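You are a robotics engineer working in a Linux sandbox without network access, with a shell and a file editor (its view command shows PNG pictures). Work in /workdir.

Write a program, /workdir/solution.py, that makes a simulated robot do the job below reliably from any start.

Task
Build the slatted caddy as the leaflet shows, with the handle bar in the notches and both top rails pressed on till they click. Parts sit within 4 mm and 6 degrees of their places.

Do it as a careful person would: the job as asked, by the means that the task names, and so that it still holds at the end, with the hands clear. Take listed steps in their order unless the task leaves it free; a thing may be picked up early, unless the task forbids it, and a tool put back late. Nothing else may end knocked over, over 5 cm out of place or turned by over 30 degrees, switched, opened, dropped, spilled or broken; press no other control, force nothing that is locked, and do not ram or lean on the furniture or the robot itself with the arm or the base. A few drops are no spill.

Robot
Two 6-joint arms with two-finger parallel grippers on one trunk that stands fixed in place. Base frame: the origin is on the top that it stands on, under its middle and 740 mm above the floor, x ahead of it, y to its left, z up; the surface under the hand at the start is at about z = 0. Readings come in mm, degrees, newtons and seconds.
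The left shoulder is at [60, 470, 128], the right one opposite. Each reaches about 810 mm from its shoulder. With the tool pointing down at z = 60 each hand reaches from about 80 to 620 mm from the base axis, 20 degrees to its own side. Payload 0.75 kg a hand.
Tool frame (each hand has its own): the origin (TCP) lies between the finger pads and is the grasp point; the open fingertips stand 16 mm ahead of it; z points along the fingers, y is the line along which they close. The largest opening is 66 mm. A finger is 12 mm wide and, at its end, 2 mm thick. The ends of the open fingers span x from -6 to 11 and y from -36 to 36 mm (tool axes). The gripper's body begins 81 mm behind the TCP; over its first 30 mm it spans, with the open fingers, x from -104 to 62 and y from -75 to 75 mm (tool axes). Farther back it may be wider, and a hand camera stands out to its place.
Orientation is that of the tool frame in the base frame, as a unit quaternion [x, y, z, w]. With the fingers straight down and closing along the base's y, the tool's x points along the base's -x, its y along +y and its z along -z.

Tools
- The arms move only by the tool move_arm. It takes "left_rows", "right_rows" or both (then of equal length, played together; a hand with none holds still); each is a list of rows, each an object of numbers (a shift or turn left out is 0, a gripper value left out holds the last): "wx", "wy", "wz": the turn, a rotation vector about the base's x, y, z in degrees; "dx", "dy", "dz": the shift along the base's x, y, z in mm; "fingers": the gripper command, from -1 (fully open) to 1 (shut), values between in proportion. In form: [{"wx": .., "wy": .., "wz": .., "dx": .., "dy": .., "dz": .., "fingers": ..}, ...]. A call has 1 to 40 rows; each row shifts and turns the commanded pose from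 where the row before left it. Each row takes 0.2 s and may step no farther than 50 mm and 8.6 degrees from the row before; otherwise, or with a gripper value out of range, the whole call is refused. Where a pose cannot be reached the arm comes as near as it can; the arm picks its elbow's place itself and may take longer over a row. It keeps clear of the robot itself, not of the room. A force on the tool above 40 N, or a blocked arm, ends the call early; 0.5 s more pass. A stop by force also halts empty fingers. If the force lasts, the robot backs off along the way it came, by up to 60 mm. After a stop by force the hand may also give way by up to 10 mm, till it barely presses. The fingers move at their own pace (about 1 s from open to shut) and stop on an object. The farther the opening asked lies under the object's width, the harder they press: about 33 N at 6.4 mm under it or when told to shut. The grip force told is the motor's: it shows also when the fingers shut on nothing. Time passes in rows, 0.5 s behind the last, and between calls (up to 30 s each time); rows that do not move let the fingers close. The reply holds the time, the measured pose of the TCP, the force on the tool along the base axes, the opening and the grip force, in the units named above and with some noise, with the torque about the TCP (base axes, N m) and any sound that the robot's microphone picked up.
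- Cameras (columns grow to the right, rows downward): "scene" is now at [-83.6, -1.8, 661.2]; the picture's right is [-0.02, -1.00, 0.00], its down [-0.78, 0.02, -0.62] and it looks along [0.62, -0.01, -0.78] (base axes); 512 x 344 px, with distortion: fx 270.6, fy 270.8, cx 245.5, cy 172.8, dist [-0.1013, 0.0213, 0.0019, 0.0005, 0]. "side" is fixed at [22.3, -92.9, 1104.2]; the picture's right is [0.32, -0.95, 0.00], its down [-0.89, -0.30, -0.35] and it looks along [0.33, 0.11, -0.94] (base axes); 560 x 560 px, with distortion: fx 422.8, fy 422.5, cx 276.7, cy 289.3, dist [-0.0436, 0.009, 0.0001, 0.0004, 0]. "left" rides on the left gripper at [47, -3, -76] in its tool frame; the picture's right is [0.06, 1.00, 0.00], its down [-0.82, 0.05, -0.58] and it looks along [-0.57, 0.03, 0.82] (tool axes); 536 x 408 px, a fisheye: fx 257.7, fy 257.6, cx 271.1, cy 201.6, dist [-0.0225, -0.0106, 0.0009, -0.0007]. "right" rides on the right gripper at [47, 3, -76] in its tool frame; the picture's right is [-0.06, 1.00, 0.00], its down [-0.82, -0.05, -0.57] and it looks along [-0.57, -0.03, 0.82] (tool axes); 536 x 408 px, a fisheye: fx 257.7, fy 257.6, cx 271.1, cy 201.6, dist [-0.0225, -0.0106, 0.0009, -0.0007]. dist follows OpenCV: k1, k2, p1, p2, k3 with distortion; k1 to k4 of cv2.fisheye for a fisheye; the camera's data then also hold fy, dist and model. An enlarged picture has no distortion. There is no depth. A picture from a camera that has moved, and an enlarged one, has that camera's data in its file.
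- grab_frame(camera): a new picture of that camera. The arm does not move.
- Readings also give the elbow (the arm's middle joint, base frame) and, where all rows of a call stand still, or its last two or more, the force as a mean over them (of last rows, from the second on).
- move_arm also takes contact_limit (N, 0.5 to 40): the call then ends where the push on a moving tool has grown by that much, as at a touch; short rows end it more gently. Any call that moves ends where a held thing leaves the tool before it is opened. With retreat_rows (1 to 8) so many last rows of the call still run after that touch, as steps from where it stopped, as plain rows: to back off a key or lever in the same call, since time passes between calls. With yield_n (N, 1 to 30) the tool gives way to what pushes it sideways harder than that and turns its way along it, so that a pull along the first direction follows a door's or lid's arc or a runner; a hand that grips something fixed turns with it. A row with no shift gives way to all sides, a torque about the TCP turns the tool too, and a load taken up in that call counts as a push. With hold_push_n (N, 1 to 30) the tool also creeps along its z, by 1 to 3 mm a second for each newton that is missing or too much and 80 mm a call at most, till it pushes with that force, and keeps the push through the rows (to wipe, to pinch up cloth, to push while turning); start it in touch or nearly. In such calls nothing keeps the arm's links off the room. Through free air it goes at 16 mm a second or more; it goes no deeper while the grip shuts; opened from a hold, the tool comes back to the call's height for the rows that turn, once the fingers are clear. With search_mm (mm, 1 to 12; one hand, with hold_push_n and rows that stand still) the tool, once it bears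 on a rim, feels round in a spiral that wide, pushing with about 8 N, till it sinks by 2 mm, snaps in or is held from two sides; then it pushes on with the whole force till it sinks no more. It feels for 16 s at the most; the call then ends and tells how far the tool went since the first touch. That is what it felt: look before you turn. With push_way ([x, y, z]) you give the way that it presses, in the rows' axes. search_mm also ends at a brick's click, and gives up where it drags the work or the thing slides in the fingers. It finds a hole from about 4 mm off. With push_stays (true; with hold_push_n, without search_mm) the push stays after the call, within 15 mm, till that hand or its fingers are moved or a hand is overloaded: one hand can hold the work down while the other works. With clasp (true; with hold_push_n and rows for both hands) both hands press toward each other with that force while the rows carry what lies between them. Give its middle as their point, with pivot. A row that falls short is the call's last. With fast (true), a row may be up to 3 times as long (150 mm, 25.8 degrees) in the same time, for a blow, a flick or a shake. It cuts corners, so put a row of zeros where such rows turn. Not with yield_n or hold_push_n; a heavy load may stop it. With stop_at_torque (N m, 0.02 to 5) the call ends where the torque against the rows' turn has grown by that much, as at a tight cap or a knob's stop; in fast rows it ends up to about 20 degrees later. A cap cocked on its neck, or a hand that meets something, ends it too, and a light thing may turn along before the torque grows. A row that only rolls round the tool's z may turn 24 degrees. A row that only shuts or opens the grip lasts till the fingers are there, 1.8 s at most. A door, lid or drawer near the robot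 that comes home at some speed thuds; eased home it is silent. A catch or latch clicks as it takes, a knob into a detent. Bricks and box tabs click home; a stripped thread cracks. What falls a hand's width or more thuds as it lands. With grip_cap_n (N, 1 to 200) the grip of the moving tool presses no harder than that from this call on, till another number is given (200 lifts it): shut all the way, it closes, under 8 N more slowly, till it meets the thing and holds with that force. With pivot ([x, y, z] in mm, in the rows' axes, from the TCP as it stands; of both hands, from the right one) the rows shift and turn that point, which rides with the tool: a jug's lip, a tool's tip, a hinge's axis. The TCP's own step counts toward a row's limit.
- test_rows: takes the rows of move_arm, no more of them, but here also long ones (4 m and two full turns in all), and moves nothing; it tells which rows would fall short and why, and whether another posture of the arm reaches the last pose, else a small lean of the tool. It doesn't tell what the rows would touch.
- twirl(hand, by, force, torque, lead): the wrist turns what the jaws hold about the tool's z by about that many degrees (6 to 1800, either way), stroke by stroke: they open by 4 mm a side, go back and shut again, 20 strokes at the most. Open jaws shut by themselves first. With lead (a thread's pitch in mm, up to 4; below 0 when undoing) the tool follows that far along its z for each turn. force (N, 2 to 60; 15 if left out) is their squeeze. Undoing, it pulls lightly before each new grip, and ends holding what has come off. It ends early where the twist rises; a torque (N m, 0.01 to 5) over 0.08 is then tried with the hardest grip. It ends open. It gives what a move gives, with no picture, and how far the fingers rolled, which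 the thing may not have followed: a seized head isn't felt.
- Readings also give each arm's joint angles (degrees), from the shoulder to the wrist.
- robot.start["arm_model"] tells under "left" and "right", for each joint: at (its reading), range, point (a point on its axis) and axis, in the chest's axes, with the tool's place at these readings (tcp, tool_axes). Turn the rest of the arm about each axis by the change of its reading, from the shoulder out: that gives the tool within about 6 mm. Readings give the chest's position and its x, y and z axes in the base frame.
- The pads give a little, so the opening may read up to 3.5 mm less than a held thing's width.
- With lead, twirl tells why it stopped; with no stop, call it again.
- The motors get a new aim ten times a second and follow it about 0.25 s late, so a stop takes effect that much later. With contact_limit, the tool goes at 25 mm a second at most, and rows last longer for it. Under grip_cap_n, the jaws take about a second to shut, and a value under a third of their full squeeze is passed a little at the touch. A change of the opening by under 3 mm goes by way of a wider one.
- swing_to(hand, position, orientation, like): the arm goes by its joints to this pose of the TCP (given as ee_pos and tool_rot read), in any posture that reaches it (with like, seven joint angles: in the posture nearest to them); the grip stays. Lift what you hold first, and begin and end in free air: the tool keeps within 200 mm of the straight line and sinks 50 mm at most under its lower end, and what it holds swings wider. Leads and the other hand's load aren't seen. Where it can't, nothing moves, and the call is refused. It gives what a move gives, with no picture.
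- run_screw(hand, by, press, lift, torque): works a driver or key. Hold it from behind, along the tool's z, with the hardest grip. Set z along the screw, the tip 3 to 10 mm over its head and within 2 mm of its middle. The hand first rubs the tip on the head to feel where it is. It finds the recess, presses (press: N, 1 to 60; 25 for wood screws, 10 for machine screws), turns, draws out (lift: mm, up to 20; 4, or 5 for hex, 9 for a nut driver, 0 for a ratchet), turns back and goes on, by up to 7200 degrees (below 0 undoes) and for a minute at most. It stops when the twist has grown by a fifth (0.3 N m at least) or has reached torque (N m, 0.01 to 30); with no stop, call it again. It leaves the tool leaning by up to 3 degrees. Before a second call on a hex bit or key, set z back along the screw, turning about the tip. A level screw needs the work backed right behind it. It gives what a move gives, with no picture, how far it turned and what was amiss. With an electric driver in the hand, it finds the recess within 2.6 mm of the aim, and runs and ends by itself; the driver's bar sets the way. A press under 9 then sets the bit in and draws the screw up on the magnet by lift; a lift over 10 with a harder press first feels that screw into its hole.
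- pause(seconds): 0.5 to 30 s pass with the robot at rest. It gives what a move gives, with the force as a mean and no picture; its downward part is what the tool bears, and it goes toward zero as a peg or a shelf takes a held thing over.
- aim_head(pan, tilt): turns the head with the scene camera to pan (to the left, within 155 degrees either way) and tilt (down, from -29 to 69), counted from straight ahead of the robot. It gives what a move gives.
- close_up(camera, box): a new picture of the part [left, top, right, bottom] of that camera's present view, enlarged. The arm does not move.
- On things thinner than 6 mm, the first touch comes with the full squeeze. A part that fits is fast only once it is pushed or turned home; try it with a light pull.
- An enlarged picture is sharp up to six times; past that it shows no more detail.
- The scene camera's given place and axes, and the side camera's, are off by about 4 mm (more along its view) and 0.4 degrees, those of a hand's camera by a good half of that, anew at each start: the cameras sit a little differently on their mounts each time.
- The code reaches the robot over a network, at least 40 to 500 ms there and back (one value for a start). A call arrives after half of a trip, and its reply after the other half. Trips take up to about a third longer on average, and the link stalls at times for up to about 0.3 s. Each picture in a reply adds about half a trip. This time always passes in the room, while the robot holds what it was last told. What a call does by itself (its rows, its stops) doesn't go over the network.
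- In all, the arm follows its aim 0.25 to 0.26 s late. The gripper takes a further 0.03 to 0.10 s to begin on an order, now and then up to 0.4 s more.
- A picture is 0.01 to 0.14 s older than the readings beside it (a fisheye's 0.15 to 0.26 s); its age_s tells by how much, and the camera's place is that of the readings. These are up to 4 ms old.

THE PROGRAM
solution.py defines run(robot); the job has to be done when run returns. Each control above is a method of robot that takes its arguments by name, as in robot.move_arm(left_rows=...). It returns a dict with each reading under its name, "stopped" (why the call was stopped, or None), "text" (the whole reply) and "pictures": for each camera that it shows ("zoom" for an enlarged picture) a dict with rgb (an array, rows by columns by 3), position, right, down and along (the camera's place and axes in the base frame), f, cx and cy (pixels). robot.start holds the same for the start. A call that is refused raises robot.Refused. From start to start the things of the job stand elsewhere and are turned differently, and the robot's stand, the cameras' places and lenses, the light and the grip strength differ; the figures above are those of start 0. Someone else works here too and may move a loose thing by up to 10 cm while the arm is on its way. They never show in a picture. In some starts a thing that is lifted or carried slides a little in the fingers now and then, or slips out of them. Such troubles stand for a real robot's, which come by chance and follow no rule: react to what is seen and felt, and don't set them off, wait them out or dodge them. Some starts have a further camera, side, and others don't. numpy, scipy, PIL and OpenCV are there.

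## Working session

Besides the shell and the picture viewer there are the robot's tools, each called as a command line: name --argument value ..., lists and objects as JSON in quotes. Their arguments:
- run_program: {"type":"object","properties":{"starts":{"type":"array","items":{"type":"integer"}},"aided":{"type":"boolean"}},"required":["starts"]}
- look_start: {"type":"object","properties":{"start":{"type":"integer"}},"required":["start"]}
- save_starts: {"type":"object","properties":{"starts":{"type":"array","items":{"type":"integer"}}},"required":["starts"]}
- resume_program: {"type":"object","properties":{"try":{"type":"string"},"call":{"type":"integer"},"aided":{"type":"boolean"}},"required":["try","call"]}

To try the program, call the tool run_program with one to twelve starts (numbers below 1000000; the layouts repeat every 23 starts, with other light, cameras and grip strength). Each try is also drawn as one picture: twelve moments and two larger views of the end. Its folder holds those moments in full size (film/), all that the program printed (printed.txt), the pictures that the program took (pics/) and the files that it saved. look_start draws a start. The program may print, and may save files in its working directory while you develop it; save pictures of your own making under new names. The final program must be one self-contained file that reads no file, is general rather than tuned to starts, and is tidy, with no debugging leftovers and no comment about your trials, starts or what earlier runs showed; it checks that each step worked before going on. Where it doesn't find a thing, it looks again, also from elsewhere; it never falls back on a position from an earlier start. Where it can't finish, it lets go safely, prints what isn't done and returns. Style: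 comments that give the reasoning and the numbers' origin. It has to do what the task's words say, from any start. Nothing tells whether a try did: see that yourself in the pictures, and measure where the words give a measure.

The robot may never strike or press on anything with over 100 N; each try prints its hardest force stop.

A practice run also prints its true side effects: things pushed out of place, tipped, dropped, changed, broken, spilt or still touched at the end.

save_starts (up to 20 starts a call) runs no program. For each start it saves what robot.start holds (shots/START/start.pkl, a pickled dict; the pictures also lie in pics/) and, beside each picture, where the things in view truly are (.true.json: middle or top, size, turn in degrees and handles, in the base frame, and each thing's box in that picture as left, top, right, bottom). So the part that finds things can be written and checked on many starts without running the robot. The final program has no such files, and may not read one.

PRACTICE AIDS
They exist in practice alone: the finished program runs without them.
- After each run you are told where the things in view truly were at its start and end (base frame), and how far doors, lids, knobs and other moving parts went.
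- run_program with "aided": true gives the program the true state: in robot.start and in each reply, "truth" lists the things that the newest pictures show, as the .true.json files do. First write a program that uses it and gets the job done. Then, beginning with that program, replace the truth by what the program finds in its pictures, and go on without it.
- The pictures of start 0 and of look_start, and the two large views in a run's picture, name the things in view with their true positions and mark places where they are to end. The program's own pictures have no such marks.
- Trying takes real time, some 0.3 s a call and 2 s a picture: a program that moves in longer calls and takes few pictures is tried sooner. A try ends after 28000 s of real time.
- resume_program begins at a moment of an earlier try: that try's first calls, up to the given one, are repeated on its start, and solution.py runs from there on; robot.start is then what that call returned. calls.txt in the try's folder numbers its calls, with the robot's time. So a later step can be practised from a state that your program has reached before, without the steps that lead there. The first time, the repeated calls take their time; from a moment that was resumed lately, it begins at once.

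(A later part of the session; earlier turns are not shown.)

```bash
cd /workdir; cat dev/p1_geom.py
```

```text
"""Builds the slatted caddy: eight slats, the handle bar and two top rails.

The fits are tight (a 12 mm slat in a 13.3 mm groove) and the arms' readings are off by up to
a centimetre, so all aiming is done by sight. One Kalman filter holds the places of the parts
together with the errors of the arms and cameras; each picture updates it by matching the
edges of simple box models. Lengths are in mm, angles in degrees, forces in N.
"""
import re
from itertools import product

import cv2
import numpy as np
from scipy.spatial.transform import Rotation

X, Y, Z = np.eye(3)


# ------------------------------------------------------------------------------------ poses

def pose(place=(0, 0, 0), turn=(0, 0, 0)):
    """4 x 4 pose of a place and a rotation vector. Like all below, it works on stacks too."""
    place, turn = np.broadcast_arrays(np.asarray(place, float), np.asarray(turn, float))
    m = np.zeros(place.shape[:-1] + (4, 4))
    rotation = Rotation.from_rotvec(turn.reshape(-1, 3).copy(), degrees=True)
    m[..., :3, :3] = rotation.as_matrix().reshape(place.shape + (3,))
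    m[..., :3, 3] = place
    m[..., 3, 3] = 1
    return m


def about(axis, angle):
    return pose(turn=np.multiply.outer(angle, axis))


def inv(m):
    return np.linalg.inv(m)


def moved(m, points):
    return points @ np.swapaxes(m[..., :3, :3], -1, -2) + m[..., None, :3, 3]


def change(a, b):
    """Shift and rotation vector, in the common axes, that take pose a to pose b."""
    turn = Rotation.from_matrix(b[:3, :3] @ a[:3, :3].T).as_rotvec(degrees=True)
    return np.r_[b[:3, 3] - a[:3, 3], turn]


def changed(a, step):
    """The reverse of change()."""
    m = pose(turn=step[..., 3:]) @ a
    m[..., :3, 3] = a[..., :3, 3] + step[..., :3]
    return m


def on_table(x, y, yaw):
    x, y, yaw = np.broadcast_arrays(x, y, yaw)
    return pose(np.stack([x, y, 0 * x], -1), np.multiply.outer(yaw, Z))


def heading(m):
    return np.degrees(np.arctan2(m[..., 1, 0], m[..., 0, 0]))


def norm(v):
    return np.linalg.norm(v, axis=-1)


def unit(v):
    return v / (norm(v)[..., None] + 1e-12)


def sin(angle):
    return np.sin(np.radians(angle))


def grid(*axes):
    return np.stack(np.meshgrid(*axes, indexing="ij"), -1).reshape(-1, len(axes))


# ----------------------------------------------------------------------------------- shapes

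def box(x, y, z):
    """Low and high corner from three spans; a single number is a span centred on zero."""
    return np.array([(-s / 2, s / 2) if np.isscalar(s) else sorted(s) for s in (x, y, z)]).T


def fill(boxes, step, inset=0.0):
    """Points throughout the boxes, at most step apart."""
    return np.vstack([grid(*[np.linspace(a + inset, b - inset, int((b - a) / step) + 2)
                             for a, b in one.T]) for one in boxes])


def distance(points, boxes):
    """From each point to the nearest box; negative inside of one."""
    out = np.maximum(boxes[:, 0] - points[..., None, :], points[..., None, :] - boxes[:, 1])
    return (norm(np.maximum(out, 0)) + np.minimum(out.max(-1), 0)).min(-1)


def entry(start, rays, boxes):
    """How many ray lengths from start each ray first enters a box (inf if never)."""
    ends = (boxes - start) / np.where(np.abs(rays) < 1e-9, 1e-9, rays)[:, None, None]
    into, out = ends.min(2).max(-1), ends.max(2).min(-1)
    return np.where((into < out) & (into > 0), into, np.inf).min(1)


class Shape:
    """A union of boxes. A wooden one also has points along its outer edges, for matching."""

    def __init__(self, boxes, bevel=None, unmatched=()):
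        self.boxes = np.array([*boxes, *unmatched])
        self.hull = np.array([self.boxes[:, 0].min(0), self.boxes[:, 1].max(0)])
        self.size = self.hull[1] - self.hull[0]
        self.bevel = bevel
        self.wooden = bevel is not None
        if self.wooden:
            self.trace_edges(np.array(boxes))

    def trace_edges(self, boxes):
        rows = []
        for number, (one, a, i, j) in enumerate(product(boxes, range(3), (0, 1), (0, 1))):
            b, c = (a + 1) % 3, (a + 2) % 3
            way, first, second = np.eye(3)[[a, b, c]]
            low, high = one[:, a]
            for s in np.linspace(low + 2.5, high - 2.5, min(int((high - low) / 3), 30)):
                rows.append(np.r_[s * way + one[i, b] * first + one[j, c] * second, way,
                                  (2 * i - 1) * first, (2 * j - 1) * second, number])
        rows = np.array(rows)
        # An outer edge has air in three of the four quadrants round it.
        for u, v in (1, -1), (-1, 1), (1, 1):
            beside = rows[:, :3] + 0.2 * (u * rows[:, 6:9] + v * rows[:, 9:12])
            rows = rows[distance(beside, boxes) > 0]
        self.points, self.ways, *self.faces = np.split(rows[:, :12], 4, axis=1)
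        self.edge = rows[:, 12].astype(int)

    def outline(self, eye):
        """Per edge point: where the rounded edge shows from the eye, its outward direction,
        whether it faces the eye, and whether it is a rim (else a crease of two seen faces)."""
        a, b = self.faces
        sight = unit(eye - self.points)
        ca, cb = (sight * a).sum(1), (sight * b).sum(1)
        rim = ca * cb < 0
        out = unit(np.where(rim[:, None], np.abs(cb)[:, None] * a + np.abs(ca)[:, None] * b, a + b))
        return self.points + self.bevel * (out - a - b), out, (ca > 0) | (cb > 0), rim


# The caddy, measured by fitting these models to close pictures. The base's origin is under
# its plate, each other part's in its middle; x runs along the length and z up.
PLATE_TOP, POST_TOP, PEG_TOP = 16.0, 106.0, 119.0
POST_X, POST_Y, POST = 100.0, 62.0, 34.0
GROOVE_WIDTH, GROOVE_DEPTH = 13.3, 8.0
PEG_X, PEG_Y = 103.0, 65.0
SLAT_HEIGHT, SLAT_THICK = 45.0, 12.0
NOTCH_WIDTH, NOTCH_DEPTH = 21.0, 17.0
CORNERS = list(product((-1, 1), repeat=2))


def base_shape():
    boxes, pegs = [box(240, 164, (0, PLATE_TOP))], []
    face, wall, floor = POST / 2, GROOVE_WIDTH / 2, GROOVE_DEPTH - POST / 2
    for sx, sy in CORNERS:
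        # A post is its core and the cheeks of the grooves in its two inner faces.
        for x, y in [((floor, face), (floor, face)), ((-face, floor), (wall, face)),
                     ((wall, face), (-face, floor)), ((-face, -wall), (-face, -wall))]:
            boxes.append(box(sx * np.add(POST_X, x), sy * np.add(POST_Y, y), (PLATE_TOP, POST_TOP)))
        pegs.append(box(8, 8, (POST_TOP, PEG_TOP)) + (sx * PEG_X, sy * PEG_Y, 0))
    return Shape(boxes, 1.0, pegs)


def notched_shape():
    top = SLAT_HEIGHT / 2
    horns = [box((s * NOTCH_WIDTH / 2, s * 52), SLAT_THICK, SLAT_HEIGHT) for s in (-1, 1)]
    return Shape([box(NOTCH_WIDTH, SLAT_THICK, (-top, top - NOTCH_DEPTH)), *horns], 1.0)


SLOTS = 52.0 * np.arange(-1.5, 2)  # where a holder's four slats stand, along its y
HOLDER_FLOOR = 8.0


def holder_shape(width):
    ribs = [box(width, (y + s * 7, y + s * 13), (0, 20)) for y in SLOTS for s in (-1, 1)]
    return Shape([box(width, 200, (0, HOLDER_FLOOR)), *ribs])


SHAPES = {
    "base": base_shape(),
    "long slat": Shape([box(179, SLAT_THICK, SLAT_HEIGHT)], 1.0),
    "end slat": Shape([box(104, SLAT_THICK, SLAT_HEIGHT)], 1.0),
    "notched slat": notched_shape(),
    "handle bar": Shape([box(186, 28, 17), box((93, 106), 20, 17), box((-93, -106), 20, 17)], 1.5),
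    "top rail": Shape([box(164, 40, 15)], 1.5),
    "long holder": holder_shape(140),
    "end holder": holder_shape(80),
    # An A3 sheet, from the middle of its lower edge; the thickness stands for its prop.
    "leaflet": Shape([box((0, 60), 420, (0, 297))]),
}
LEAFLET_LEAN = 27.0
TABLE = box((-20, 730), (-660, 520), (-1, 0))  # the part of it on which things may lie

# The robot, read off pictures of it; only good enough to tell what it hides or would hit.
POLE = Shape([box(90, 90, (0, 25)), box((-45, 28), 60, (0, 110)), box((-75, 5), 55, (110, 230))])
PEDESTAL = Shape([box(190, 110, (0, 20)), box(110, 190, (0, 20)), box(150, 150, (0, 20)),
                  box(110, 110, (0, 80)), box(70, 100, (0, 155))])
UPPER_ARM = Shape([box(40, 60, (0, 320)), box((-20, 85), 100, (275, 325))])
FOREARM = Shape([box(45, 50, (0, 320)), box(50, 80, (200, 320))])
WRIST = Shape([box(44, 156, (-104, -81)), box((30, 64), 34, (-99, -79)),
               box((-135, 0), 44, (-155, -103)), box(76, 80, (-225, -100))])


def finger_shape(opening):
    """The two tapering fingers as stairs: z span, x span, and y span beyond the pad."""
    stairs = [((16, 4), (-5, 10), (0, 5)), ((4, -10), (-10, 13), (0, 10)),
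              ((-10, -25), (-17, 19), (1, 15)), ((-25, -40), (-25, 26), (3, 21)),
              ((-40, -81), (-31, 31), (5, 32))]
    return Shape([box(x, s * np.add(opening / 2, y), z) for z, x, y in stairs for s in (-1, 1)])


# ------------------------------------------------------------------------------- kinematics

# From the start's arm model: the elbow is 300 along and 60 across the upper arm, the forearm
# is 300 long, and the TCP 199.8 beyond the wrist.
ELBOW, FOREARM_LENGTH, HAND_LENGTH = np.array([60.0, 0, 300]), 300.0, 199.8
JOINT_RANGE = np.array([[-175, -104, 15, -175, 8, -175], [175, 70, 178, 175, 126, 175]])
DOWN = about(Y, 180)  # the tool pointing straight down


class Chain:
    """Forward and inverse kinematics of one arm, elbow up and wrist bent down."""

    def __init__(self, side):
        self.sense = -1 if side == "left" else 1  # the left arm's roll joints are mirrored
        self.shoulder = np.array([60, -470.0 * self.sense, 128])

    def links(self, q):
        """Frames of the upper arm, the forearm and the tool."""
        q, roll = np.moveaxis(np.asarray(q, float), -1, 0), self.sense * Z
        upper = pose(self.shoulder) @ about(roll, q[0]) @ about(Y, q[1])
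        fore = upper @ pose(ELBOW) @ about(Y, q[2])
        wrist = fore @ pose(FOREARM_LENGTH * Z) @ about(roll, q[3]) @ about(Y, q[4])
        return upper, fore, wrist @ about(roll, q[5]) @ pose(HAND_LENGTH * Z)

    def tool(self, q):
        return self.links(q)[2]

    def wrist(self, tool):
        """The wrist's place, from the shoulder."""
        return tool[..., :3, 3] - HAND_LENGTH * tool[..., :3, 2] - self.shoulder

    def solve(self, tool):
        """Joint angles for a tool pose; too far a pose gives a straight elbow, out of range."""
        w, upper, kink = self.wrist(tool), norm(ELBOW), np.arctan2(ELBOW[0], ELBOW[2])
        cosine = (norm(w) ** 2 - upper ** 2 - FOREARM_LENGTH ** 2) / (2 * upper * FOREARM_LENGTH)
        bend = np.arccos(np.clip(cosine, -1, 1))
        lean = np.arctan2(norm(w[..., :2]), w[..., 2]) - np.arctan2(
            FOREARM_LENGTH * np.sin(bend), upper + FOREARM_LENGTH * np.cos(bend))
        pan = np.arctan2(w[..., 1], w[..., 0])
        r = about(Y, -np.degrees(lean + bend)) @ about(Z, -np.degrees(pan)) @ tool
        return np.degrees(np.stack([
            self.sense * pan, lean - kink, bend + kink,
            self.sense * np.arctan2(r[..., 1, 2], r[..., 0, 2]),
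            np.arccos(np.clip(r[..., 2, 2], -1, 1)),
            self.sense * np.arctan2(r[..., 2, 1], -r[..., 2, 0])], -1))


def joint_room(q):
    """Degrees left to the nearest joint limit."""
    return np.minimum(q - JOINT_RANGE[0], JOINT_RANGE[1] - q).min(-1)
```

```bash
cd /workdir; cat dev/p2_vision.py
```

```text
# ----------------------------------------------------------------------------------- seeing

class Picture:
    """An enlarged, hence undistorted, picture. camera.at() gives the camera's true pose."""

    def __init__(self, data, camera):
        self.camera, self.f = camera, data["f"]
        self.centre = np.array([data["cx"], data["cy"]])
        self.size = np.array(data["rgb"].shape[1::-1])
        rgb = cv2.GaussianBlur(data["rgb"].astype(np.float32), (0, 0), 0.7)
        self.light = rgb.mean(2)
        # Wood is the only warm thing on the teal table, in sun and in shade alike.
        warm = rgb[..., 0] - rgb[..., 1:].mean(2)
        self.warmth = warm / (self.light + 15)
        self.layers = np.dstack([self.light, warm, cv2.GaussianBlur(self.light, (0, 0), 3) + 15])

    def pixels(self, points):
        """Of points in the camera's frame."""
        return points[..., :2] / np.maximum(points[..., 2:], 1e-3) * self.f + self.centre

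    def shows(self, pixels, border=3):
        return ((pixels > border) & (pixels < self.size - 1 - border)).all(-1)

    def steps(self, pixels, normals, reach, free):
        """The four clearest edges within reach along each normal: offsets and strengths (0..1).

        A free rim, which has no wood behind it, must be a fall in warmth. That ignores shadows
        and grain. Any other edge is wood on wood and may be a step of either kind and sign.
        """
        span = np.arange(-int(reach.max()) - 2, int(reach.max()) + 2.1, 0.5)
        line = pixels[:, None] + span[:, None] * normals[:, None]
        along = normals[:, None, ::-1] * (1, -1)
        profile = np.mean([cv2.remap(self.layers, (line + k * along).astype(np.float32), None,
                                     cv2.INTER_LINEAR, borderMode=cv2.BORDER_REPLICATE)
                           for k in (-1.5, 0, 1.5)], 0)
        light, warm = np.moveaxis(np.gradient(profile[..., :2], 0.5, axis=1) / profile[..., 2:], 2, 0)
        step = np.where(free[:, None], -warm, np.hypot(0.6 * light, warm))
        before, step, after, span = step[:, :-2], step[:, 1:-1], step[:, 2:], span[1:-1]
        peak = (step > before) & (step >= after) & (np.abs(span) < reach[:, None])
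        offset = span + 0.25 * (before - after) / np.minimum(before - 2 * step + after, -1e-9)
        # Grain and noise change by about 1 % a pixel, a clear edge by 6 % or more.
        step = np.maximum(step * peak - 0.008, 0)
        strength = step / (step + 0.04)
        best = np.argsort(-strength * np.exp(-(span / reach[:, None]) ** 2), axis=1)[:, :4]
        return np.take_along_axis(offset, best, 1), np.take_along_axis(strength, best, 1)


class Edges:
    """The model edges that a picture should show, and the steps found near each point."""

    def __init__(self, world, picture, things, state, root, spread):
        camera = picture.camera.at(state)
        bodies = world.bodies(state)
        nudged = state + 0.01 * root.T  # for the slopes, by each independent error in turn
        to_camera = inv(picture.camera.at(nudged))
        columns = []
        for number, thing in enumerate(things):
            shape, frame = thing.shape, thing.at(state)
            view = inv(camera) @ frame
            points, out, facing, rim = shape.outline(inv(view)[:3, 3])
            seen = moved(view, points)
            pixels, scale = picture.pixels(seen), picture.f / np.maximum(seen[:, 2], 1)
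            i = np.flatnonzero(facing & (seen[:, 2] > 20) & picture.shows(pixels))
            corner = shape.points[i] + 0.3 * (shape.faces[0][i] + shape.faces[1][i])
            i = i[cast(bodies, camera[:3, 3], moved(frame, corner))[0] > 0.999]
            beside = points[i] + out[i] * (1.2 + 1.5 / scale[i, None])
            depth, wooden = cast(bodies, camera[:3, 3], moved(frame, beside))
            way = picture.pixels(moved(view, points[i] + shape.ways[i])) - pixels[i]
            normal = unit(way)[:, ::-1] * (1, -1)
            outward = picture.pixels(moved(view, beside)) - pixels[i]
            normal *= np.where((normal * outward).sum(1) < 0, -1, 1)[:, None]
            shifts = picture.pixels(moved(to_camera @ thing.at(nudged), points[i])) - pixels[i]
            keep = depth > 0.98  # else something nearer crowds the edge
            columns.append([column[keep] for column in (
                pixels[i], normal, scale[i], rim[i], rim[i] & ~wooden, np.full(len(i), number),
                1000 * number + shape.edge[i], (shifts * normal).sum(-1).T / 0.01,
                np.minimum(norm(way) / scale[i], 1))])
        (self.pixels, self.normals, self.scale, self.rim, self.free, self.owner, self.edge,
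         self.slopes, self.stretch) = (np.concatenate(column) for column in zip(*columns))
        self.trust = np.where(self.free, 1.0, np.where(self.rim, 0.5, 0.2)) * self.stretch
        if len(self.pixels):
            self.reach = np.minimum(3 * spread * norm(self.slopes) + 3 + self.scale, 90)
            self.offsets, self.strengths = picture.steps(
                self.pixels, self.normals, self.reach, self.free)

    def pull(self, shift, slack):
        """For points shifted along their normals: how well a step lies within slack (mm) of
        each, where it lies, and that slack in pixels."""
        width = np.hypot(slack * self.scale, 0.8)
        near = self.strengths * np.exp(-0.5 * ((self.offsets - shift[..., None]) / width[:, None]) ** 2)
        return near.sum(-1), (near * self.offsets).sum(-1) / (near.sum(-1) + 1e-12), width

    def search(self, error, spread):
        """The best step of the errors, by narrowing in from 48 starts, as the nearest edges
        need not be the right ones. Only the eight ways that move the edges most are tried."""
        ways = np.linalg.svd(self.slopes, full_matrices=False)[2][:8]
        slopes, before = self.slopes @ ways.T, ways @ error
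        steps = spread * np.random.default_rng(0).normal(size=(48, len(ways)))
        steps[0] = 0
        widest = max(0.6 * spread * np.median(norm(slopes) / self.scale), 0.8)
        for slack in np.geomspace(widest, 0.5, 10):
            match, target, width = self.pull(steps @ slopes.T, slack)
            # Points along one edge are not independent: a third of them count.
            weighted = (self.trust / 3 * match / (match + 0.15) / width ** 2)[..., None] * slopes
            steps = np.linalg.solve(np.eye(len(ways)) + slopes.T @ weighted,
                                    (target[:, None] @ weighted - before).swapaxes(1, 2))[..., 0]
        match = self.pull(steps @ slopes.T, 0.5)[0]
        score = np.log1p(match / 0.15) @ self.trust / 3 - 0.5 * norm(steps + before) ** 2
        return steps[score.argmax()] @ ways

    def refine(self, error):
        """Least-squares step of the errors, and the information that the picture gives."""
        step = np.zeros(len(error))
        group = np.unique(self.edge, return_inverse=True)[1]
        member = np.eye(group.max() + 1)[group].T
        # Light on the bevel shifts a whole edge by some tenths of a mm, least so a free rim.
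        bias = np.hypot(np.where(self.free, 0.25, np.where(self.rim, 0.4, 0.8)) * self.scale, 0.25)
        for slack in 0.6, 0.4, 0.3, 0.3:
            match, target, _ = self.pull(self.slopes @ step, slack)
            weight = self.trust * match ** 2 / (match ** 2 + 0.1) / 0.6 ** 2
            shared = member * weight * bias
            shared /= np.sqrt(1 + shared @ bias)[:, None]
            common = shared @ self.slopes
            information = self.slopes.T * weight @ self.slopes - common.T @ common
            gain = self.slopes.T @ (weight * target) - common.T @ (shared @ target)
            step = np.linalg.solve(np.eye(len(error)) + information, gain - error)
        return step, information

    def support(self, step, which):
        """The share of these points' rims that the picture bears out (NaN if there are few)."""
        match = self.pull(self.slopes @ step, 0.6)[0]
        weight = (self.trust * self.rim * which) ** 2
        return weight @ np.minimum(match / 0.25, 1) / weight.sum() if weight.sum() > 2 else np.nan


def cast(bodies, eye, points):
    """Along the sight lines through the points: where the first body is met (1 is at the
    point, inf nowhere), and whether that body is wooden."""
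    depth, wooden = np.full(len(points), np.inf), np.zeros(len(points), bool)
    for _, frame, shape in bodies:
        start, rays = (eye - frame[:3, 3]) @ frame[:3, :3], (points - eye) @ frame[:3, :3]
        i = np.arange(len(points))
        if distance(start, shape.hull[None]) > 0:
            i = i[entry(start, rays, shape.hull[None]) < depth]
        met = entry(start, rays[i], shape.boxes)
        i, met = i[met < depth[i]], met[met < depth[i]]
        depth[i], wooden[i] = met, shape.wooden
    return depth, wooden


class Thing:
    """Anything with an uncertain pose: a nominal pose on a parent (None is the table), and six
    errors in the parent's axes that live in the world's state."""

    def __init__(self, world, kind):
        self.world, self.kind, self.shape = world, kind, SHAPES.get(kind)
        self.errors = world.add_errors(np.zeros(6))
        self.parent = self.nominal = None
        self.support = np.nan  # in the last picture that it was matched in

    def put(self, parent, nominal, sigmas):
        self.parent, self.nominal = parent, nominal
        self.world.forget(self.errors, sigmas)

    def local(self, state=None):
        return changed(self.nominal, (self.world.state if state is None else state)[..., self.errors])

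    def at(self, state=None):
        return self.parent.at(state) @ self.local(state) if self.parent else self.local(state)

    @property
    def known(self):
        return self.nominal is not None and (not self.parent or self.parent.known)


class World:
    """The Kalman filter over all errors, and the bodies that hide and block."""

    def __init__(self):
        self.state, self.covariance = np.zeros(0), np.zeros((0, 0))
        self.things, self.arms = [], []

    def add_errors(self, sigmas):
        errors = len(self.state) + np.arange(len(sigmas))
        self.state = np.pad(self.state, (0, len(sigmas)))
        self.covariance = np.pad(self.covariance, (0, len(sigmas)))
        self.loosen(errors, sigmas)
        return errors

    def add(self, kind):
        self.things.append(Thing(self, kind))
        return self.things[-1]

    def loosen(self, errors, sigmas):
        self.covariance[errors, errors] += np.square(sigmas)

    def forget(self, errors, sigmas, keep=0.0):
        """Lets the errors fade to the share keep, towards a fresh spread of sigmas."""
        self.state[errors] *= keep
        self.covariance[errors] *= keep
        self.covariance[:, errors] *= keep
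        self.loosen(errors, np.multiply(sigmas, np.sqrt(1 - keep ** 2)))

    def bodies(self, state=None):
        """Owner, pose and shape of all that is known to be there."""
        things = [(thing, thing.at(state), thing.shape) for thing in self.things if thing.known]
        return things + [(None, pose(), POLE)] + [
            body for arm in self.arms for body in arm.bodies(state)]

    def on(self, parent):
        return [thing for thing in self.things if thing.parent is parent and thing.known]

    def fit(self, picture, things, least=0.6):
        """Matches the things' edges in the picture. Returns the share of their rims that is
        found, and takes the fit into the state if that share is at least least."""
        values, vectors = np.linalg.eigh(self.covariance)
        root = (vectors * np.sqrt(np.maximum(values, 0)))[:, values > 1e-8]
        error = np.zeros(root.shape[1])  # in standard deviations
        for thing in things:
            thing.support = np.nan
        for spread in 1.0, 0.35, 0.0:
            edges = Edges(self, picture, things, self.state + root @ error, root, spread)
            if len(edges.pixels) < 10:
                return 0.0
            step, information = (edges.search(error, spread), None) if spread else edges.refine(error)
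            error += step
        for number, thing in enumerate(things):
            thing.support = edges.support(step, edges.owner == number)
        support = np.nan_to_num(edges.support(step, True))
        if support >= least:
            self.state = self.state + root @ error
            self.covariance = root @ np.linalg.solve(np.eye(len(error)) + information, root.T)
        return support

    def group(self, thing):
        """The wooden things that move as one with this thing."""
        return [one for one in (thing, *self.on(thing)) if one.shape.wooden]

    def tint(self, picture):
        """Per pixel, how much warmer than the table it is; NaN where a known body shows."""
        camera = picture.camera.at()
        eye, shape = camera[:3, 3], -(-picture.size[::-1] // 2)
        pixels = 2 * grid(*map(np.arange, shape))[:, ::-1] + 0.5
        ahead = moved(camera, np.c_[(pixels - picture.centre) / picture.f, np.ones(len(pixels))])
        known = np.isfinite(cast(self.bodies(), eye, ahead)[0])
        floor = eye + (ahead - eye) * eye[2] / np.maximum(eye[2] - ahead[:, 2:], 1e-6)
        table = ~known & (distance(floor, TABLE[None]) < 1)
        warmth = picture.warmth[::2, ::2].ravel()
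        tint = picture.warmth - (np.percentile(warmth[table], 35) if table.any() else 0)
        known = cv2.dilate(known.reshape(shape).astype(np.uint8), np.ones((3, 3)))
        tint[cv2.resize(known, picture.size, interpolation=cv2.INTER_NEAREST) > 0] = np.nan
        return tint

    def guesses(self, picture, evidence, inner, outer, spots, yaws):
        """Poses on the table, best first, that put the inner points on evidence (-1..1) and
        the outer ones off it."""
        view, evidence = inv(picture.camera.at()), np.nan_to_num(evidence)

        def mean(frames, points):
            seen = moved(view @ frames, points).astype(np.float32)
            pixels = picture.pixels(seen).astype(np.float32)
            return cv2.remap(evidence, pixels, None, cv2.INTER_LINEAR).mean(1)

        middle = (inner - inner.mean(0))[::4] * (0.3, 0.3, 1) + inner.mean(0)
        spots = spots[np.argsort(-mean(on_table(*spots.T, 0), middle))[:800]]
        frames = on_table(*spots.T[..., None], yaws)
        scores = np.concatenate([mean(row, inner) - 0.5 * mean(row, outer) for row in frames])
        frames = frames.reshape(-1, 4, 4)
        while scores.max() > 0.3:  # of 1.5 for a thing in full view
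            best = frames[scores.argmax()]
            yield best
            scores[(norm(frames[:, :2, 3] - best[:2, 3]) < 25)
                   & (np.abs(sin(heading(frames) - heading(best))) < 0.25)] = 0

    def guess_wood(self, picture, points, rest):
        """Likely poses of a lost thing with these inner points, lying turned by rest."""
        points = moved(rest, points)
        low, high = points.min(0) - 14, points.max(0) + 14
        ring = fill([box((low[0], high[0]), (low[1], high[1]), (5, 5))], 12)
        ring = ring[((ring == low) | (ring == high)).any(1)]
        # Grey is about 0.25 warmer than the table, the palest wood 0.35.
        evidence = np.clip((self.tint(picture) - 0.28) / 0.08, -1, 1)
        spots = grid(*[np.arange(*span, 9) for span in TABLE.T[:2]])
        for frame in self.guesses(picture, evidence, points, ring, spots, np.arange(0, 180, 6)):
            yield frame @ rest

    def guess_leaflet(self, picture):
        """The leaflet is only an obstacle. Its lower part, which stands out against the table,
        places it well enough. It faces the robot, and wood before it says nothing."""
        tint, rest = self.tint(picture), about(Y, LEAFLET_LEAN)
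        evidence = np.where(tint > 0.45, 0, np.clip((tint - 0.14) / 0.07, -1, 1))
        inner = moved(rest, grid([0], np.linspace(-204, 204, 13), [6, 16, 50, 85, 120]))
        outer = np.r_[moved(rest, grid([0], [-232, -218, 218, 232], [6, 30, 60, 90])),
                      grid([-20, -8], np.linspace(-204, 204, 13), [0])]
        spots = grid(np.arange(350, 650, 10), np.arange(-300, 300, 12))
        for frame in self.guesses(picture, evidence, inner, outer, spots, np.arange(-24, 25, 3)):
            yield frame @ rest
```

```bash
cd /workdir; cat dev/p3_arm.py
```

```text
# ----------------------------------------------------------------------------------- moving

class Trouble(Exception):
    """A step did not work out; the builder looks round and tries again."""


def camera_pose(data):
    axes = Rotation.from_matrix(np.array([data["right"], data["down"], data["along"]]).T)
    return pose(data["position"], axes.as_rotvec(degrees=True))


def raised(m, height):
    return pose(height * Z) @ m


def levers(q):
    """Gravity's lever on each joint, in link lengths."""
    upper, fore = sin(q[..., 1] + 11), sin(q[..., 1] + q[..., 2])
    none = np.zeros_like(fore)
    return np.stack([none, upper + fore, fore, none, sin(q[..., [1, 2, 4]].sum(-1)), none], -1)


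def sag(q):
    """How far gravity holds each joint off its aim, from commands compared with readings."""
    upper, fore = sin(q[..., 1] + 11), sin(q[..., 1] + q[..., 2])
    return np.multiply.outer(upper, [0, 1.16, 0, 0, 0, 0]) + np.multiply.outer(
        fore, [0, 0.73, 0.55, 0, 0, 0])


def friction(q):
    """How far each joint stops short of its aim. It grows with the joint's load."""
    return 0.44 * np.abs(sag(q)) + [0.18, 0, 0, 0.03, 0.03, 0]


UNMODELLED = np.array([0.8, 0.8, 0.8, 0.2, 0.2, 0.2])  # what joint offsets don't explain
PARK = np.array([-25.0, -25, 105, 0, 100, 0])  # high and turned outwards: it hides no part


class Arm(Chain):
    """One arm: where it truly is, and moves that make up for its soft, sticky joints.

    q is the joints' reading and goal the reading that is wanted. The command is ahead of the
    goal by the sag, by lead (friction, the way each joint last went) and by a learnt trim.
    """

    def __init__(self, robot, world, side):
        super().__init__(side)
        self.robot, self.world, self.side = robot, world, side
        # The task tells of 2 to 6 degrees at the hand; pictures put nearly all at the wrist.
        self.offsets = world.add_errors([0.5, 0.5, 0.5, 2.5, 2.5, 2.5])
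        self.give = world.add_errors([0, 0.4, 0.4, 0, 0.5, 0])
        self.rest = world.add_errors(UNMODELLED)
        self.q, self.clicked = None, False
        self.read(robot.start)
        self.camera = Thing(world, "camera")
        mount = inv(self.tool(self.q)) @ camera_pose(robot.start["pictures"][side])
        self.camera.put(self, mount, [2, 2, 2, 0.25, 0.25, 0.25])
        self.command = self.tool(self.q)
        self.goal, self.lead, self.trim = self.q, np.zeros(6), np.zeros(6)
        self.known = True
        world.arms.append(self)

    def read(self, reply):
        """Takes in a reply's readings. The unmodelled error changes over some 15 cm."""
        self.opening = reply[self.side + "_opening"]
        self.force = np.array(reply.get(self.side + "_mean force", reply[self.side + "_force"]))
        self.clicked |= bool(re.search("heard:.*(snap|click)", reply["text"]))
        turn = Rotation.from_quat(reply[self.side + "_tool_rot"]).as_rotvec(degrees=True)
        reading = pose(reply[self.side + "_ee_pos"], turn)
        if self.q is not None:
            step = change(self.tool(self.q), reading)
            self.world.forget(self.rest, UNMODELLED, np.exp(-norm(step[:3]) / 150 - norm(step[3:]) / 60))
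        self.q = self.solve(reading)

    def misread(self, q, state):
        return state[..., self.offsets] + state[..., self.give] * (levers(q) - levers(PARK))

    def at(self, state=None):
        """The tool's true pose."""
        state = self.world.state if state is None else state
        return changed(self.tool(self.q + self.misread(self.q, state)), state[..., self.rest])

    def joints(self, tool):
        """The reading at which the tool truly has this pose."""
        q = self.solve(changed(tool, -self.world.state[self.rest]))
        return q - self.misread(q, self.world.state)

    def bodies(self, state=None):
        upper, fore, _ = self.links(self.q)
        tool, foot = self.at(state), pose(self.shoulder * (1, 1, 0))
        return [(None, foot, PEDESTAL), (self, upper, UPPER_ARM), (self, fore, FOREARM),
                (self, tool, WRIST), (self, tool, finger_shape(self.opening))]

    @property
    def load(self):
        return next(iter(self.world.on(self)), None)

    def clearance(self, q, opening, skip=()):
        """For each reading q, the room that would be left round the arm and its load."""
        _, fore, tool = self.links(q + self.misread(q, self.world.state))
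        parts = [(tool, fill(finger_shape(opening).boxes, 14), 0), (tool, fill(WRIST.boxes, 25), 5),
                 (fore, fill(FOREARM.boxes, 45), 10)]
        if self.load:
            parts.append((tool @ self.load.local(), fill(self.load.shape.boxes, 14), 0))
        points = np.concatenate([moved(frame, cloud) for frame, cloud, _ in parts], -2)
        margin = np.concatenate([np.full(len(cloud), extra) for _, cloud, extra in parts])
        room = np.minimum(points[..., 2] + 3, 40)  # fingertips may come close to the table
        for owner, frame, shape in self.world.bodies():
            if owner is None or owner not in (self, self.load, *skip):
                local = moved(inv(frame), points)
                near = distance(local, shape.hull[None]) < room
                room[near] = np.minimum(room[near], distance(local[near], shape.boxes))
        return (room - margin).min(-1)

    def rows(self, poses):
        """Rows from the present command through the poses, within a row's limits."""
        rows, last = [], self.command
        for one in poses:
            step, last = change(last, one), one
            count = 1 + int(max(norm(step[:3]) / 49, norm(step[3:]) / 8.4))
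            rows += count * [dict(zip(("dx", "dy", "dz", "wx", "wy", "wz"), (step / count).tolist()))]
        return rows

    def send(self, rows, **options):
        reply = self.robot.move_arm(**{self.side + "_rows": rows}, **options)
        self.read(reply)
        return reply["stopped"]

    def follow(self, path, pressing=False, **options):
        """Moves the goal through the path of readings. Returns why it was stopped, or None.
        When pressing, the arm may touch something, so nothing is learnt from where it ends."""
        aims, last = [], self.goal
        for q in path:
            moving = np.abs(q - last) > 0.05
            self.lead = np.where(moving, friction(q) * np.sign(q - last), self.lead)
            last = np.where(moving, q, last)
            aims.append(q + self.lead + self.trim - sag(q))
        if not pressing:
            # The motors' aims are only renewed once the command is 1 mm or 0.6 degrees away.
            # A last flick of the roll joint renews them without moving the TCP.
            aims.insert(-1, aims[-1] + (0, 0, 0, 0, 0, 1.4))
        poses = self.tool(aims)
        rows = self.rows(poses) + 2 * [{"dz": 0.0}]  # two still rows let the wrist settle
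        passed, self.command, self.goal = np.r_[self.command[None], poses], poses[-1], path[-1]
        for first in range(0, len(rows), 40):
            stopped = self.send(rows[first:first + 40], **options)
            if stopped:
                self.resume(passed, stopped)
                return stopped
        if not pressing:
            self.trim, self.goal = self.trim + self.goal - self.q, self.q
        return None

    def resume(self, passed, stopped):
        """After a stop the command is the measured pose, or the nearest one on the rows' line."""
        self.command = self.tool(self.q)
        if "row's line" in stopped:
            line = np.array([changed(a, share * change(a, b)) for a, b in zip(passed, passed[1:])
                             for share in np.linspace(0, 1, 12)])
            self.command = line[norm(line[:, :3, 3] - self.command[:3, 3]).argmin()]
        self.goal = self.q
        self.lead = self.solve(self.command) - self.q - self.trim + sag(self.q)

    def swing(self, q):
        """A move with an absolute command, which clears any error in keeping count of the rows."""
        self.command = self.tool(q - sag(q))
        self.read(self.robot.swing_to(
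            hand=self.side, position=self.command[:3, 3].tolist(), like=np.insert(q, 2, 0).tolist(),
            orientation=Rotation.from_matrix(self.command[:3, :3]).as_quat().tolist()))
        self.goal, self.lead, self.trim = self.q, q - self.q, np.zeros(6)

    def line(self, tool, pace):
        """Readings along the straight way from the goal to a true pose, pace mm a row."""
        start, end = self.tool(self.goal), self.tool(self.joints(tool))
        step = change(start, end)
        count = int(max(norm(step[:3]), 4 * norm(step[3:])) / pace) + 1
        path = self.solve(changed(start, np.outer(np.arange(1, count + 1) / count, step)))
        if joint_room(path).min() < 0:
            raise Trouble(f"the {self.side} arm can't reach so far")
        return path

    def go(self, tool, pace=12, **options):
        """A straight move through free air."""
        stopped = self.follow(self.line(tool, pace), **options)
        if stopped or np.abs(self.trim).max() > 3:
            raise Trouble(f"the {self.side} arm was held up ({stopped})")

    def travel(self, q, skip=()):
        """A long move in joint space, bent upwards or inwards as far as obstacles ask for."""
        def path(bend, shares):
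            return self.goal + np.outer(shares, q - self.goal) + np.outer(sin(180 * shares), bend)

        bends = np.array([[0, -up, up - out, 0, out, 0] for up, out in [
            (0, 0), (4, 4), (8, 10), (20, 8), (16, 20), (35, 10), (45, 25)]])
        best, most = None, -np.inf
        for bend in bends:
            ways = path(bend, np.linspace(0, 1, 25))
            room = self.clearance(ways, self.opening, skip)
            # Where the ends themselves are tight, the way need be no freer near them.
            wanted = np.minimum(22, np.minimum(room[0] + np.arange(25) * 3,
                                               room[-1] + np.arange(25)[::-1] * 3) - 2)
            spare = min((room - wanted).min(), joint_room(ways).min(), 0)
            if spare > most:
                best, most = bend, spare
            if spare == 0:
                break
        tools = self.tool(path(best, np.linspace(0, 1, 25)))
        steps = np.array([change(a, b) for a, b in zip(tools, tools[1:])])
        count = 3 + int(max(norm(steps[:, :3]).sum() / 24, norm(steps[:, 3:]).sum() / 4.5))
        eased = (1 - np.cos(np.pi * np.arange(1, count + 1) / count)) / 2
        stopped = self.follow(path(best, eased))
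        if stopped or np.abs(self.trim).max() > 3:
            raise Trouble(f"the {self.side} arm was held up ({stopped})")

    def settle(self, tool, point=(0, 0, 0), within=0.5):
        """Brings a point of the tool frame to where this tool pose has it, within so many mm
        sideways. The big joints stick and jump by a millimetre or two, so the wrist does the
        last bit; that tilts the tool by under a degree."""
        def miss(q):
            return change(self.tool(q) @ pose(point), self.tool(self.joints(tool)) @ pose(point))

        for attempt in range(4):
            off, level = miss(self.q), [0, 1, 5]
            if attempt < 2 and (abs(off[2]) > 2 or norm(off[:2]) > 2 + within or norm(off[3:5]) > 1):
                step = self.joints(tool) - self.q
                step[:3] *= np.abs(step[:3]) > 0.1
            elif norm(off[:2]) > within or abs(off[5]) > within / 2:
                slopes = np.array([off - miss(self.q + one) for one in np.eye(6)[3:]]).T
                step = np.r_[0, 0, 0, np.linalg.solve(slopes[level], off[level])].clip(-1.5, 1.5)
            else:
                return
            self.follow([self.q + step])

    def shift(self, height, pace, **options):
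        """Moves the goal up or down, whatever the tool touches."""
        goal = self.tool(self.goal + self.misread(self.goal, self.world.state))
        goal = changed(goal, self.world.state[self.rest])
        return self.follow(self.line(raised(goal, height), pace), pressing=True, **options)

    def push(self, force, depth):
        """Presses down till it takes this force, or by depth at most. The arm gives by 0.4 to
        1.4 mm a newton, so that no step overshoots by much."""
        while self.force[2] < force and depth > 0:
            step = min(np.clip(0.5 * (force - self.force[2]), 3, 6), depth)
            depth -= step
            if self.shift(-step, 2.5):
                break

    def fingers(self, opening):
        self.send([{"fingers": float(np.clip(1 - opening / 33, -1, 1))}])

    def refuses(self, q):
        """Whether the robot's own check (reach, and keeping clear of itself) fails at reading q."""
        above = self.solve(raised(self.tool(q), 100))
        last, rows = self.command, []
        for one in self.tool(np.r_[np.linspace(self.q, PARK, 4), np.linspace(PARK, above, 5), [q]]):
            step, last = change(last, one), one
            rows.append(dict(zip(("dx", "dy", "dz", "wx", "wy", "wz"), step.tolist())))
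        text = self.robot.test_rows(**{self.side + "_rows": rows})["text"]
        short = re.search(rf"short: row [\d, ]*\b{len(rows)}\b", text)
        return bool(short) and "other arm" not in text  # that one will have made way
```

```bash
cd /workdir; sed -n 1,300p dev/p4_job.py
```

```text
# --------------------------------------------------------------------------------- planning

class Seat:
    """A part's place on the base. mouth is how far above it the part first meets the caddy."""

    def __init__(self, step, kind, x, y, foot, first_touch):
        self.step, self.kind, self.mouth = step, kind, first_touch - foot
        self.part, self.turned, self.clicked = None, None, False
        self.place = pose((x, y, foot + SHAPES[kind].size[2] / 2), 90 * Z if x else 0 * Z)


def leaflet_seats():
    """The leaflet's steps 2 to 7; step 1 is the base itself."""
    upper, notch = PLATE_TOP + SLAT_HEIGHT, POST_TOP - NOTCH_DEPTH
    rows = [(2, "long slat", 0, POST_Y, PLATE_TOP, POST_TOP),
            (3, "end slat", POST_X, 0, PLATE_TOP, POST_TOP),
            (4, "long slat", 0, POST_Y, upper, POST_TOP),
            (5, "notched slat", POST_X, 0, upper, POST_TOP),
            (6, "handle bar", 0, 0, notch, POST_TOP),
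            (7, "top rail", PEG_X, 0, POST_TOP, PEG_TOP)]
    return [Seat(step, kind, s * x, s * y, foot, touch) for step, kind, x, y, foot, touch in rows
            for s in ((-1, 1) if x or y else (1,))]


# Where along each part to grip it, best first. Off its middle, the hand's camera (47 mm to
# the tool's +x) looks straight down on the nearer end.
GRIP_SPOTS = {"long slat": (35, 20, 48, 5), "end slat": (0, 8, -8), "notched slat": (22, -22),
              "handle bar": (50, 30, 70, 0), "top rail": (0, 20, 38)}
FINGERTIP = 16.0
CLICK_FORCES = (15, 22, 30)  # the robot stops by itself at 40 N
APPROACH = 35.0  # height over the mouth from which the hand first looks
UNREACHABLE = 100.0


def symmetries(kind):
    """Turns after which a part is the same."""
    turns = [pose(), about(Z, 180)]
    return turns if kind == "notched slat" else turns + [about(X, 180), about(Y, 180)]


def grips(kind):
    """Cost and tool pose, in the part's frame, of the grips with which it can be put in.
    A tilt along the part lengthens the reach."""
    top = SHAPES[kind].size[2] / 2
    for (rank, spot), tilt in product(enumerate(GRIP_SPOTS[kind]), (0, -12, 12, -24, 24)):
        tip = FINGERTIP * sin(90 - tilt) + 8 * abs(sin(tilt))
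        height = max(top - 10, tip + 3 - top)  # the fingertips end 3 mm short of the underside
        yield 0.5 * rank + (tilt / 12) ** 2, pose((spot, 0, height)) @ about(X, 180) @ about(Y, tilt)


def strain(wrist):
    """Cost of a wrist place, from the shoulder. The arm is 606 long when straight, and grows
    shaky on the way there; close to its own foot the hand gets in the arm's way."""
    far, near = norm(wrist) - 545, 260 - norm(wrist[..., :2])
    return np.where(far > 47, UNREACHABLE, (far.clip(0) / 25) ** 2 + (near.clip(0) / 50) ** 2)


def effort(arm, tool, lift):
    """Cost of reaching a tool pose and the pose that much above it."""
    tools = np.array([tool, raised(tool, lift)])
    if tool[2, 2] > -0.5 or joint_room(arm.joints(tools)).min() < 7:
        return UNREACHABLE
    return strain(arm.wrist(tools)).max()


def open_for(width):
    """An opening that leaves room for an error of 6 mm."""
    return min(width + 12, 66)


# --------------------------------------------------------------------------------- building

HAND_VIEW = [110, 0, 430, 260]  # the part of a hand's picture that holds the work
HEAD_VIEWS = [(0, 58), (-30, 62), (30, 62)]  # the first one takes in the whole table
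# Spreads in mm and degrees: x, y, z and the turns about them.
GUESSED = [7, 7, 0.3, 0.1, 0.1, 3]  # a thing on the table, as the search gives it
NUDGED = [0.7, 0.7, 0, 0, 0, 0.3]  # what the base may have shifted between two looks
IN_SLOT = [1.5, 0.5, 0.2, 1.5, 0.1, 0.3]
IN_HAND = [2.5, 0.4, 2.5, 0.4, 2.5, 0.4]  # the pads fix y and the turns about x and z
SLID = [1.0, 0.1, 1.0, 0.1, 1.2, 0.1]
SLIPPED = [6, 0.1, 5, 0.1, 8, 0.1]
SEATED = [0.7, 0.7, 0.3, 0.3, 0.3, 0.3]
SURE = 0.8  # true matches bear out nine tenths of the rims or more, false ones two thirds


class Builder:

    def __init__(self, robot):
        self.robot, self.world = robot, World()
        self.arms = [Arm(robot, self.world, side) for side in ("left", "right")]
        self.head = Thing(self.world, "camera")
        self.lens = {key: robot.start["pictures"]["scene"][key] for key in ("f", "cx", "cy", "dist")}
        self.frame = np.array(robot.start["pictures"]["scene"]["rgb"].shape[1::-1])
        self.head.put(None, pose(), [4, 4, 4, 0.4, 0.4, 0.4])
        self.head_view = None
        self.seats = leaflet_seats()
        self.leaflet, self.base = self.world.add("leaflet"), self.world.add("base")
        self.holders, self.parts = [], []
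        for kind, slats in [("long holder", 4 * ["long slat"]),
                            ("end holder", 2 * ["notched slat"] + 2 * ["end slat"])]:
            self.holders.append(self.world.add(kind))
            for slat, y in zip(slats, SLOTS):
                self.parts.append(self.world.add(slat))
                self.parts[-1].put(self.holders[-1], pose((0, y, HOLDER_FLOOR + SLAT_HEIGHT / 2)), IN_SLOT)
        self.parts += [self.world.add(kind) for kind in ("top rail", "top rail", "handle bar")]
        self.calibrated = []

    # ---- looking

    def turn_head(self, view):
        if view != self.head_view:
            self.robot.aim_head(pan=view[0], tilt=view[1])
            self.head_view = view
            self.world.loosen(self.head.errors, [1, 1, 1, 0.1, 0.1, 0.1])

    def scene_picture(self, things=()):
        """From the head: a close-up of the things, or the whole view."""
        low, high = np.zeros(2), self.frame - 1.0
        if things:
            corners = np.vstack([moved(one.at(), grid(*one.shape.hull.T)) for one in things])
            seen = moved(inv(self.head.at()), corners)
            flat = seen[:, :2] / seen[:, 2:]
            flat *= 1 + self.lens["dist"][0] * norm(flat)[:, None] ** 2
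            pixels = flat * self.lens["f"] + (self.lens["cx"], self.lens["cy"])
            middle = np.clip((pixels.min(0) + pixels.max(0)) / 2, 20, high - 20)
            half = np.maximum(np.ptp(pixels, axis=0) / 2 + 10, self.frame / 12)
            low, high = np.maximum(middle - half, low), np.minimum(middle + half, high)
        data = self.robot.close_up(camera="scene", box=[*low.tolist(), *high.tolist()])["pictures"]["zoom"]
        self.head.nominal = camera_pose(data)
        return Picture(data, self.head)

    def hand_picture(self, arm, view=HAND_VIEW):
        data = self.robot.close_up(camera=arm.side, box=view)["pictures"]["zoom"]
        return Picture(data, arm.camera)

    def find(self, thing, picture):
        """Looks for a lost thing all over a picture, and tries the best guesses up close."""
        if thing is self.leaflet:
            thing.put(None, next(self.world.guess_leaflet(picture), None), np.zeros(6))
            return thing.known
        thing.put(None, pose(), GUESSED)
        group = self.world.group(thing)
        if not group:
            thing.nominal = None
            return False
        points = np.vstack([moved(one.at(), np.r_[one.shape.points - 2.5 * sum(one.shape.faces),
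                                                  fill(one.shape.boxes[:1], 20, 4)]) for one in group])
        points = points[::len(points) // 150 + 1]
        thing.nominal = None
        rest = pose(-thing.shape.hull[0, 2] * Z)
        for _, guess in zip(range(5), self.world.guess_wood(picture, points, rest)):
            # Only the end holder's contents tell its two ways round apart.
            guesses = [guess, guess @ about(Z, 180)][:1 + (thing.kind == "end holder")]
            thing.put(None, guess, GUESSED)
            if self.world.fit(picture, group, least=2) > 0.6:
                close = self.scene_picture(group) if picture.camera is self.head else picture
                supports = []
                for one in guesses:
                    thing.put(None, one, GUESSED)
                    supports.append(self.world.fit(close, group, least=2))
                thing.put(None, guesses[np.argmax(supports)], GUESSED)
                if self.world.fit(close, group, SURE) >= SURE:
                    return True
            thing.nominal = None
        return False

    def lost(self):
        """What is needed but not placed, big things first: they explain most of a picture."""
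        full = [one for one in self.holders if any(part.parent is one for part in self.parts)]
        return [one for one in (self.leaflet, self.base, *full, *self.parts)
                if one.parent is None and not one.known]

    def survey(self):
        """With the hands out of the way: checks that all is where it was, and finds the rest."""
        self.turn_head(HEAD_VIEWS[0])
        for thing in self.world.on(None):
            group = self.world.group(thing)
            if group:
                self.world.loosen(thing.errors, [3, 3, 0, 0, 0, 1.5])
                if self.world.fit(self.scene_picture(group), group, SURE) < SURE:
                    thing.nominal = None
        for view in HEAD_VIEWS:
            if self.lost():
                self.turn_head(view)
                picture = self.scene_picture()
                for thing in self.lost():
                    self.find(thing, picture)
        self.turn_head(HEAD_VIEWS[0])
        self.scene_picture()
        debug("survey", [(t.kind, t.at()[:3, 3].round().tolist(), round(heading(t.at()))) for t in self.world.on(None)], "lost", [t.kind for t in self.lost()])  #D

    def calibrate(self, arm):
        """An arm's first look goes to the base, which can't be mistaken for anything else;
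        the arm's error may at first be half of the slats' spacing."""
        if arm in self.calibrated:
            return
        towards = self.base.at()[:2, 3] - arm.shoulder[:2]
        for reach, height in (min(norm(towards) - 40, 440), 260), (min(norm(towards), 490), 200):
            place = np.r_[arm.shoulder[:2] + reach * unit(towards), height]
            arm.travel(arm.joints(pose(place, np.degrees(np.arctan2(*towards[::-1])) * Z) @ DOWN))
            if self.world.fit(self.hand_picture(arm), self.world.group(self.base), SURE) >= SURE:
                self.calibrated.append(arm)
                return
        raise Trouble(f"the {arm.side} hand does not see the base")

    def see(self, arm, thing):
        """A look with the hand's camera at a thing that is to be gripped."""
        root = thing.parent or thing
        self.world.loosen(root.errors, NUDGED)
        if self.world.fit(self.hand_picture(arm), self.world.group(root), SURE) < SURE:
            raise Trouble(f"the {thing.kind} is not where it was")

    def watch(self, arm):
        """Measures the held part against the caddy. The hand's camera tells best how it lies
        sideways, the head's how high it is and how it tilts."""
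        part, caddy = arm.load, self.world.group(self.base)
        self.world.loosen(self.base.errors, NUDGED)
        picture = self.hand_picture(arm)
        if self.world.fit(picture, caddy, 0.7) < 0.7:
            raise Trouble("the base is not where it was")
        self.feel(part, picture)
        picture = self.scene_picture([self.base, part])
        self.world.fit(picture, caddy, 0.7)
        self.world.fit(picture, [part])

    def feel(self, part, picture):
        """Finds how a held part lies in the fingers, in which it may have slid or turned."""
        for spread in SLID, SLIPPED:
            self.world.loosen(part.errors, spread)
            if self.world.fit(picture, [part], SURE) >= SURE:
                return
        if self.world.fit(picture, [part]) < 0.6:
            raise Trouble(f"the {part.kind} is not as it was gripped")

    # ---- choosing

    def open_seats(self):
        return [seat for seat in self.seats if seat.part is None]

    def spare(self, kind):
        """Parts of a kind that are not built in; in a holder, the nearest to the robot first."""
        used = [seat.part for seat in self.seats]
        parts = [one for one in self.parts if one.kind == kind and one.known and one not in used]
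        return sorted(parts, key=lambda one: one.at()[0, 3])

    def is_clear(self, arm, tool, opening, skip=(), room=1.5):
        """Whether the hand can come straight down to this pose."""
        path = arm.joints(np.array([raised(tool, height) for height in (60, 30, 12, 0)]))
        if arm.clearance(path, opening, [*skip, *self.arms]).min() < room:
            return False
        # Near its own foot or the trunk, the robot has limits of its own.
        risky = norm(arm.wrist(tool)[:2]) < 300 or norm(tool[:2, 3]) < 190
        return not (risky and arm.refuses(path[-1]))

    def ways_in(self, arm, kind, grip):
        """Cost, seat and the part's pose on the base, for each way to put in a part so gripped."""
        seats = self.open_seats()
        for seat, turn in product(seats, symmetries(kind)):
            tool = self.base.at() @ seat.place @ turn @ grip
            if seat.step == seats[0].step and tool[2, 2] < -0.8:
                yield effort(arm, tool, seat.mouth + APPROACH), seat, seat.place @ turn

    def plan(self, part):
        """The easiest way for one hand to take a part and put it in: arm, grip, seat, place."""
        ways, opening = [], open_for(part.shape.size[1])
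        held = part.parent in self.arms
        for arm in [part.parent] if held else self.arms:
            options = [(0, inv(part.local()))] if held else [
                (cost + effort(arm, part.at() @ turn @ grip, 55), turn @ grip)
                for (cost, grip), turn in product(grips(part.kind), symmetries(part.kind))]
            ways += [(cost + more, arm, grip, seat, place) for cost, grip in options
                     if cost < UNREACHABLE for more, seat, place in self.ways_in(arm, part.kind, grip)
                     if more < UNREACHABLE]
        for _, arm, grip, seat, place in sorted(ways, key=lambda way: way[0]):
            if held or (self.is_clear(arm, part.at() @ grip, opening, [part])
                        and self.is_clear(arm, self.base.at() @ place @ grip, opening, [part], 0)):
                return arm, grip, seat, place
        return None

    def awkwardness(self, frames):
        """For each pose of the base, the cost of reaching all seats that are still open."""
        total, taken = 0, []
        for seat in self.open_seats():
            part = next((one for one in self.spare(seat.kind) if one not in taken), None)
            if part is None:
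                continue
            taken.append(part)
            best = np.full(len(frames), UNREACHABLE)
            for arm, (cost, grip) in product(self.arms, grips(seat.kind)):
                cost += min(effort(arm, part.at() @ turn @ grip, 55) for turn in symmetries(seat.kind))
                if cost < UNREACHABLE:
                    tools = raised(seat.place @ symmetries(seat.kind)[:2] @ grip, seat.mouth + APPROACH)
                    wrists = moved(frames, arm.wrist(tools) + arm.shoulder) - arm.shoulder
                    best = np.minimum(best, cost + strain(wrists).min(1))
            total = total + np.minimum(best, 15)
        return total

    def base_room(self, frames):
```

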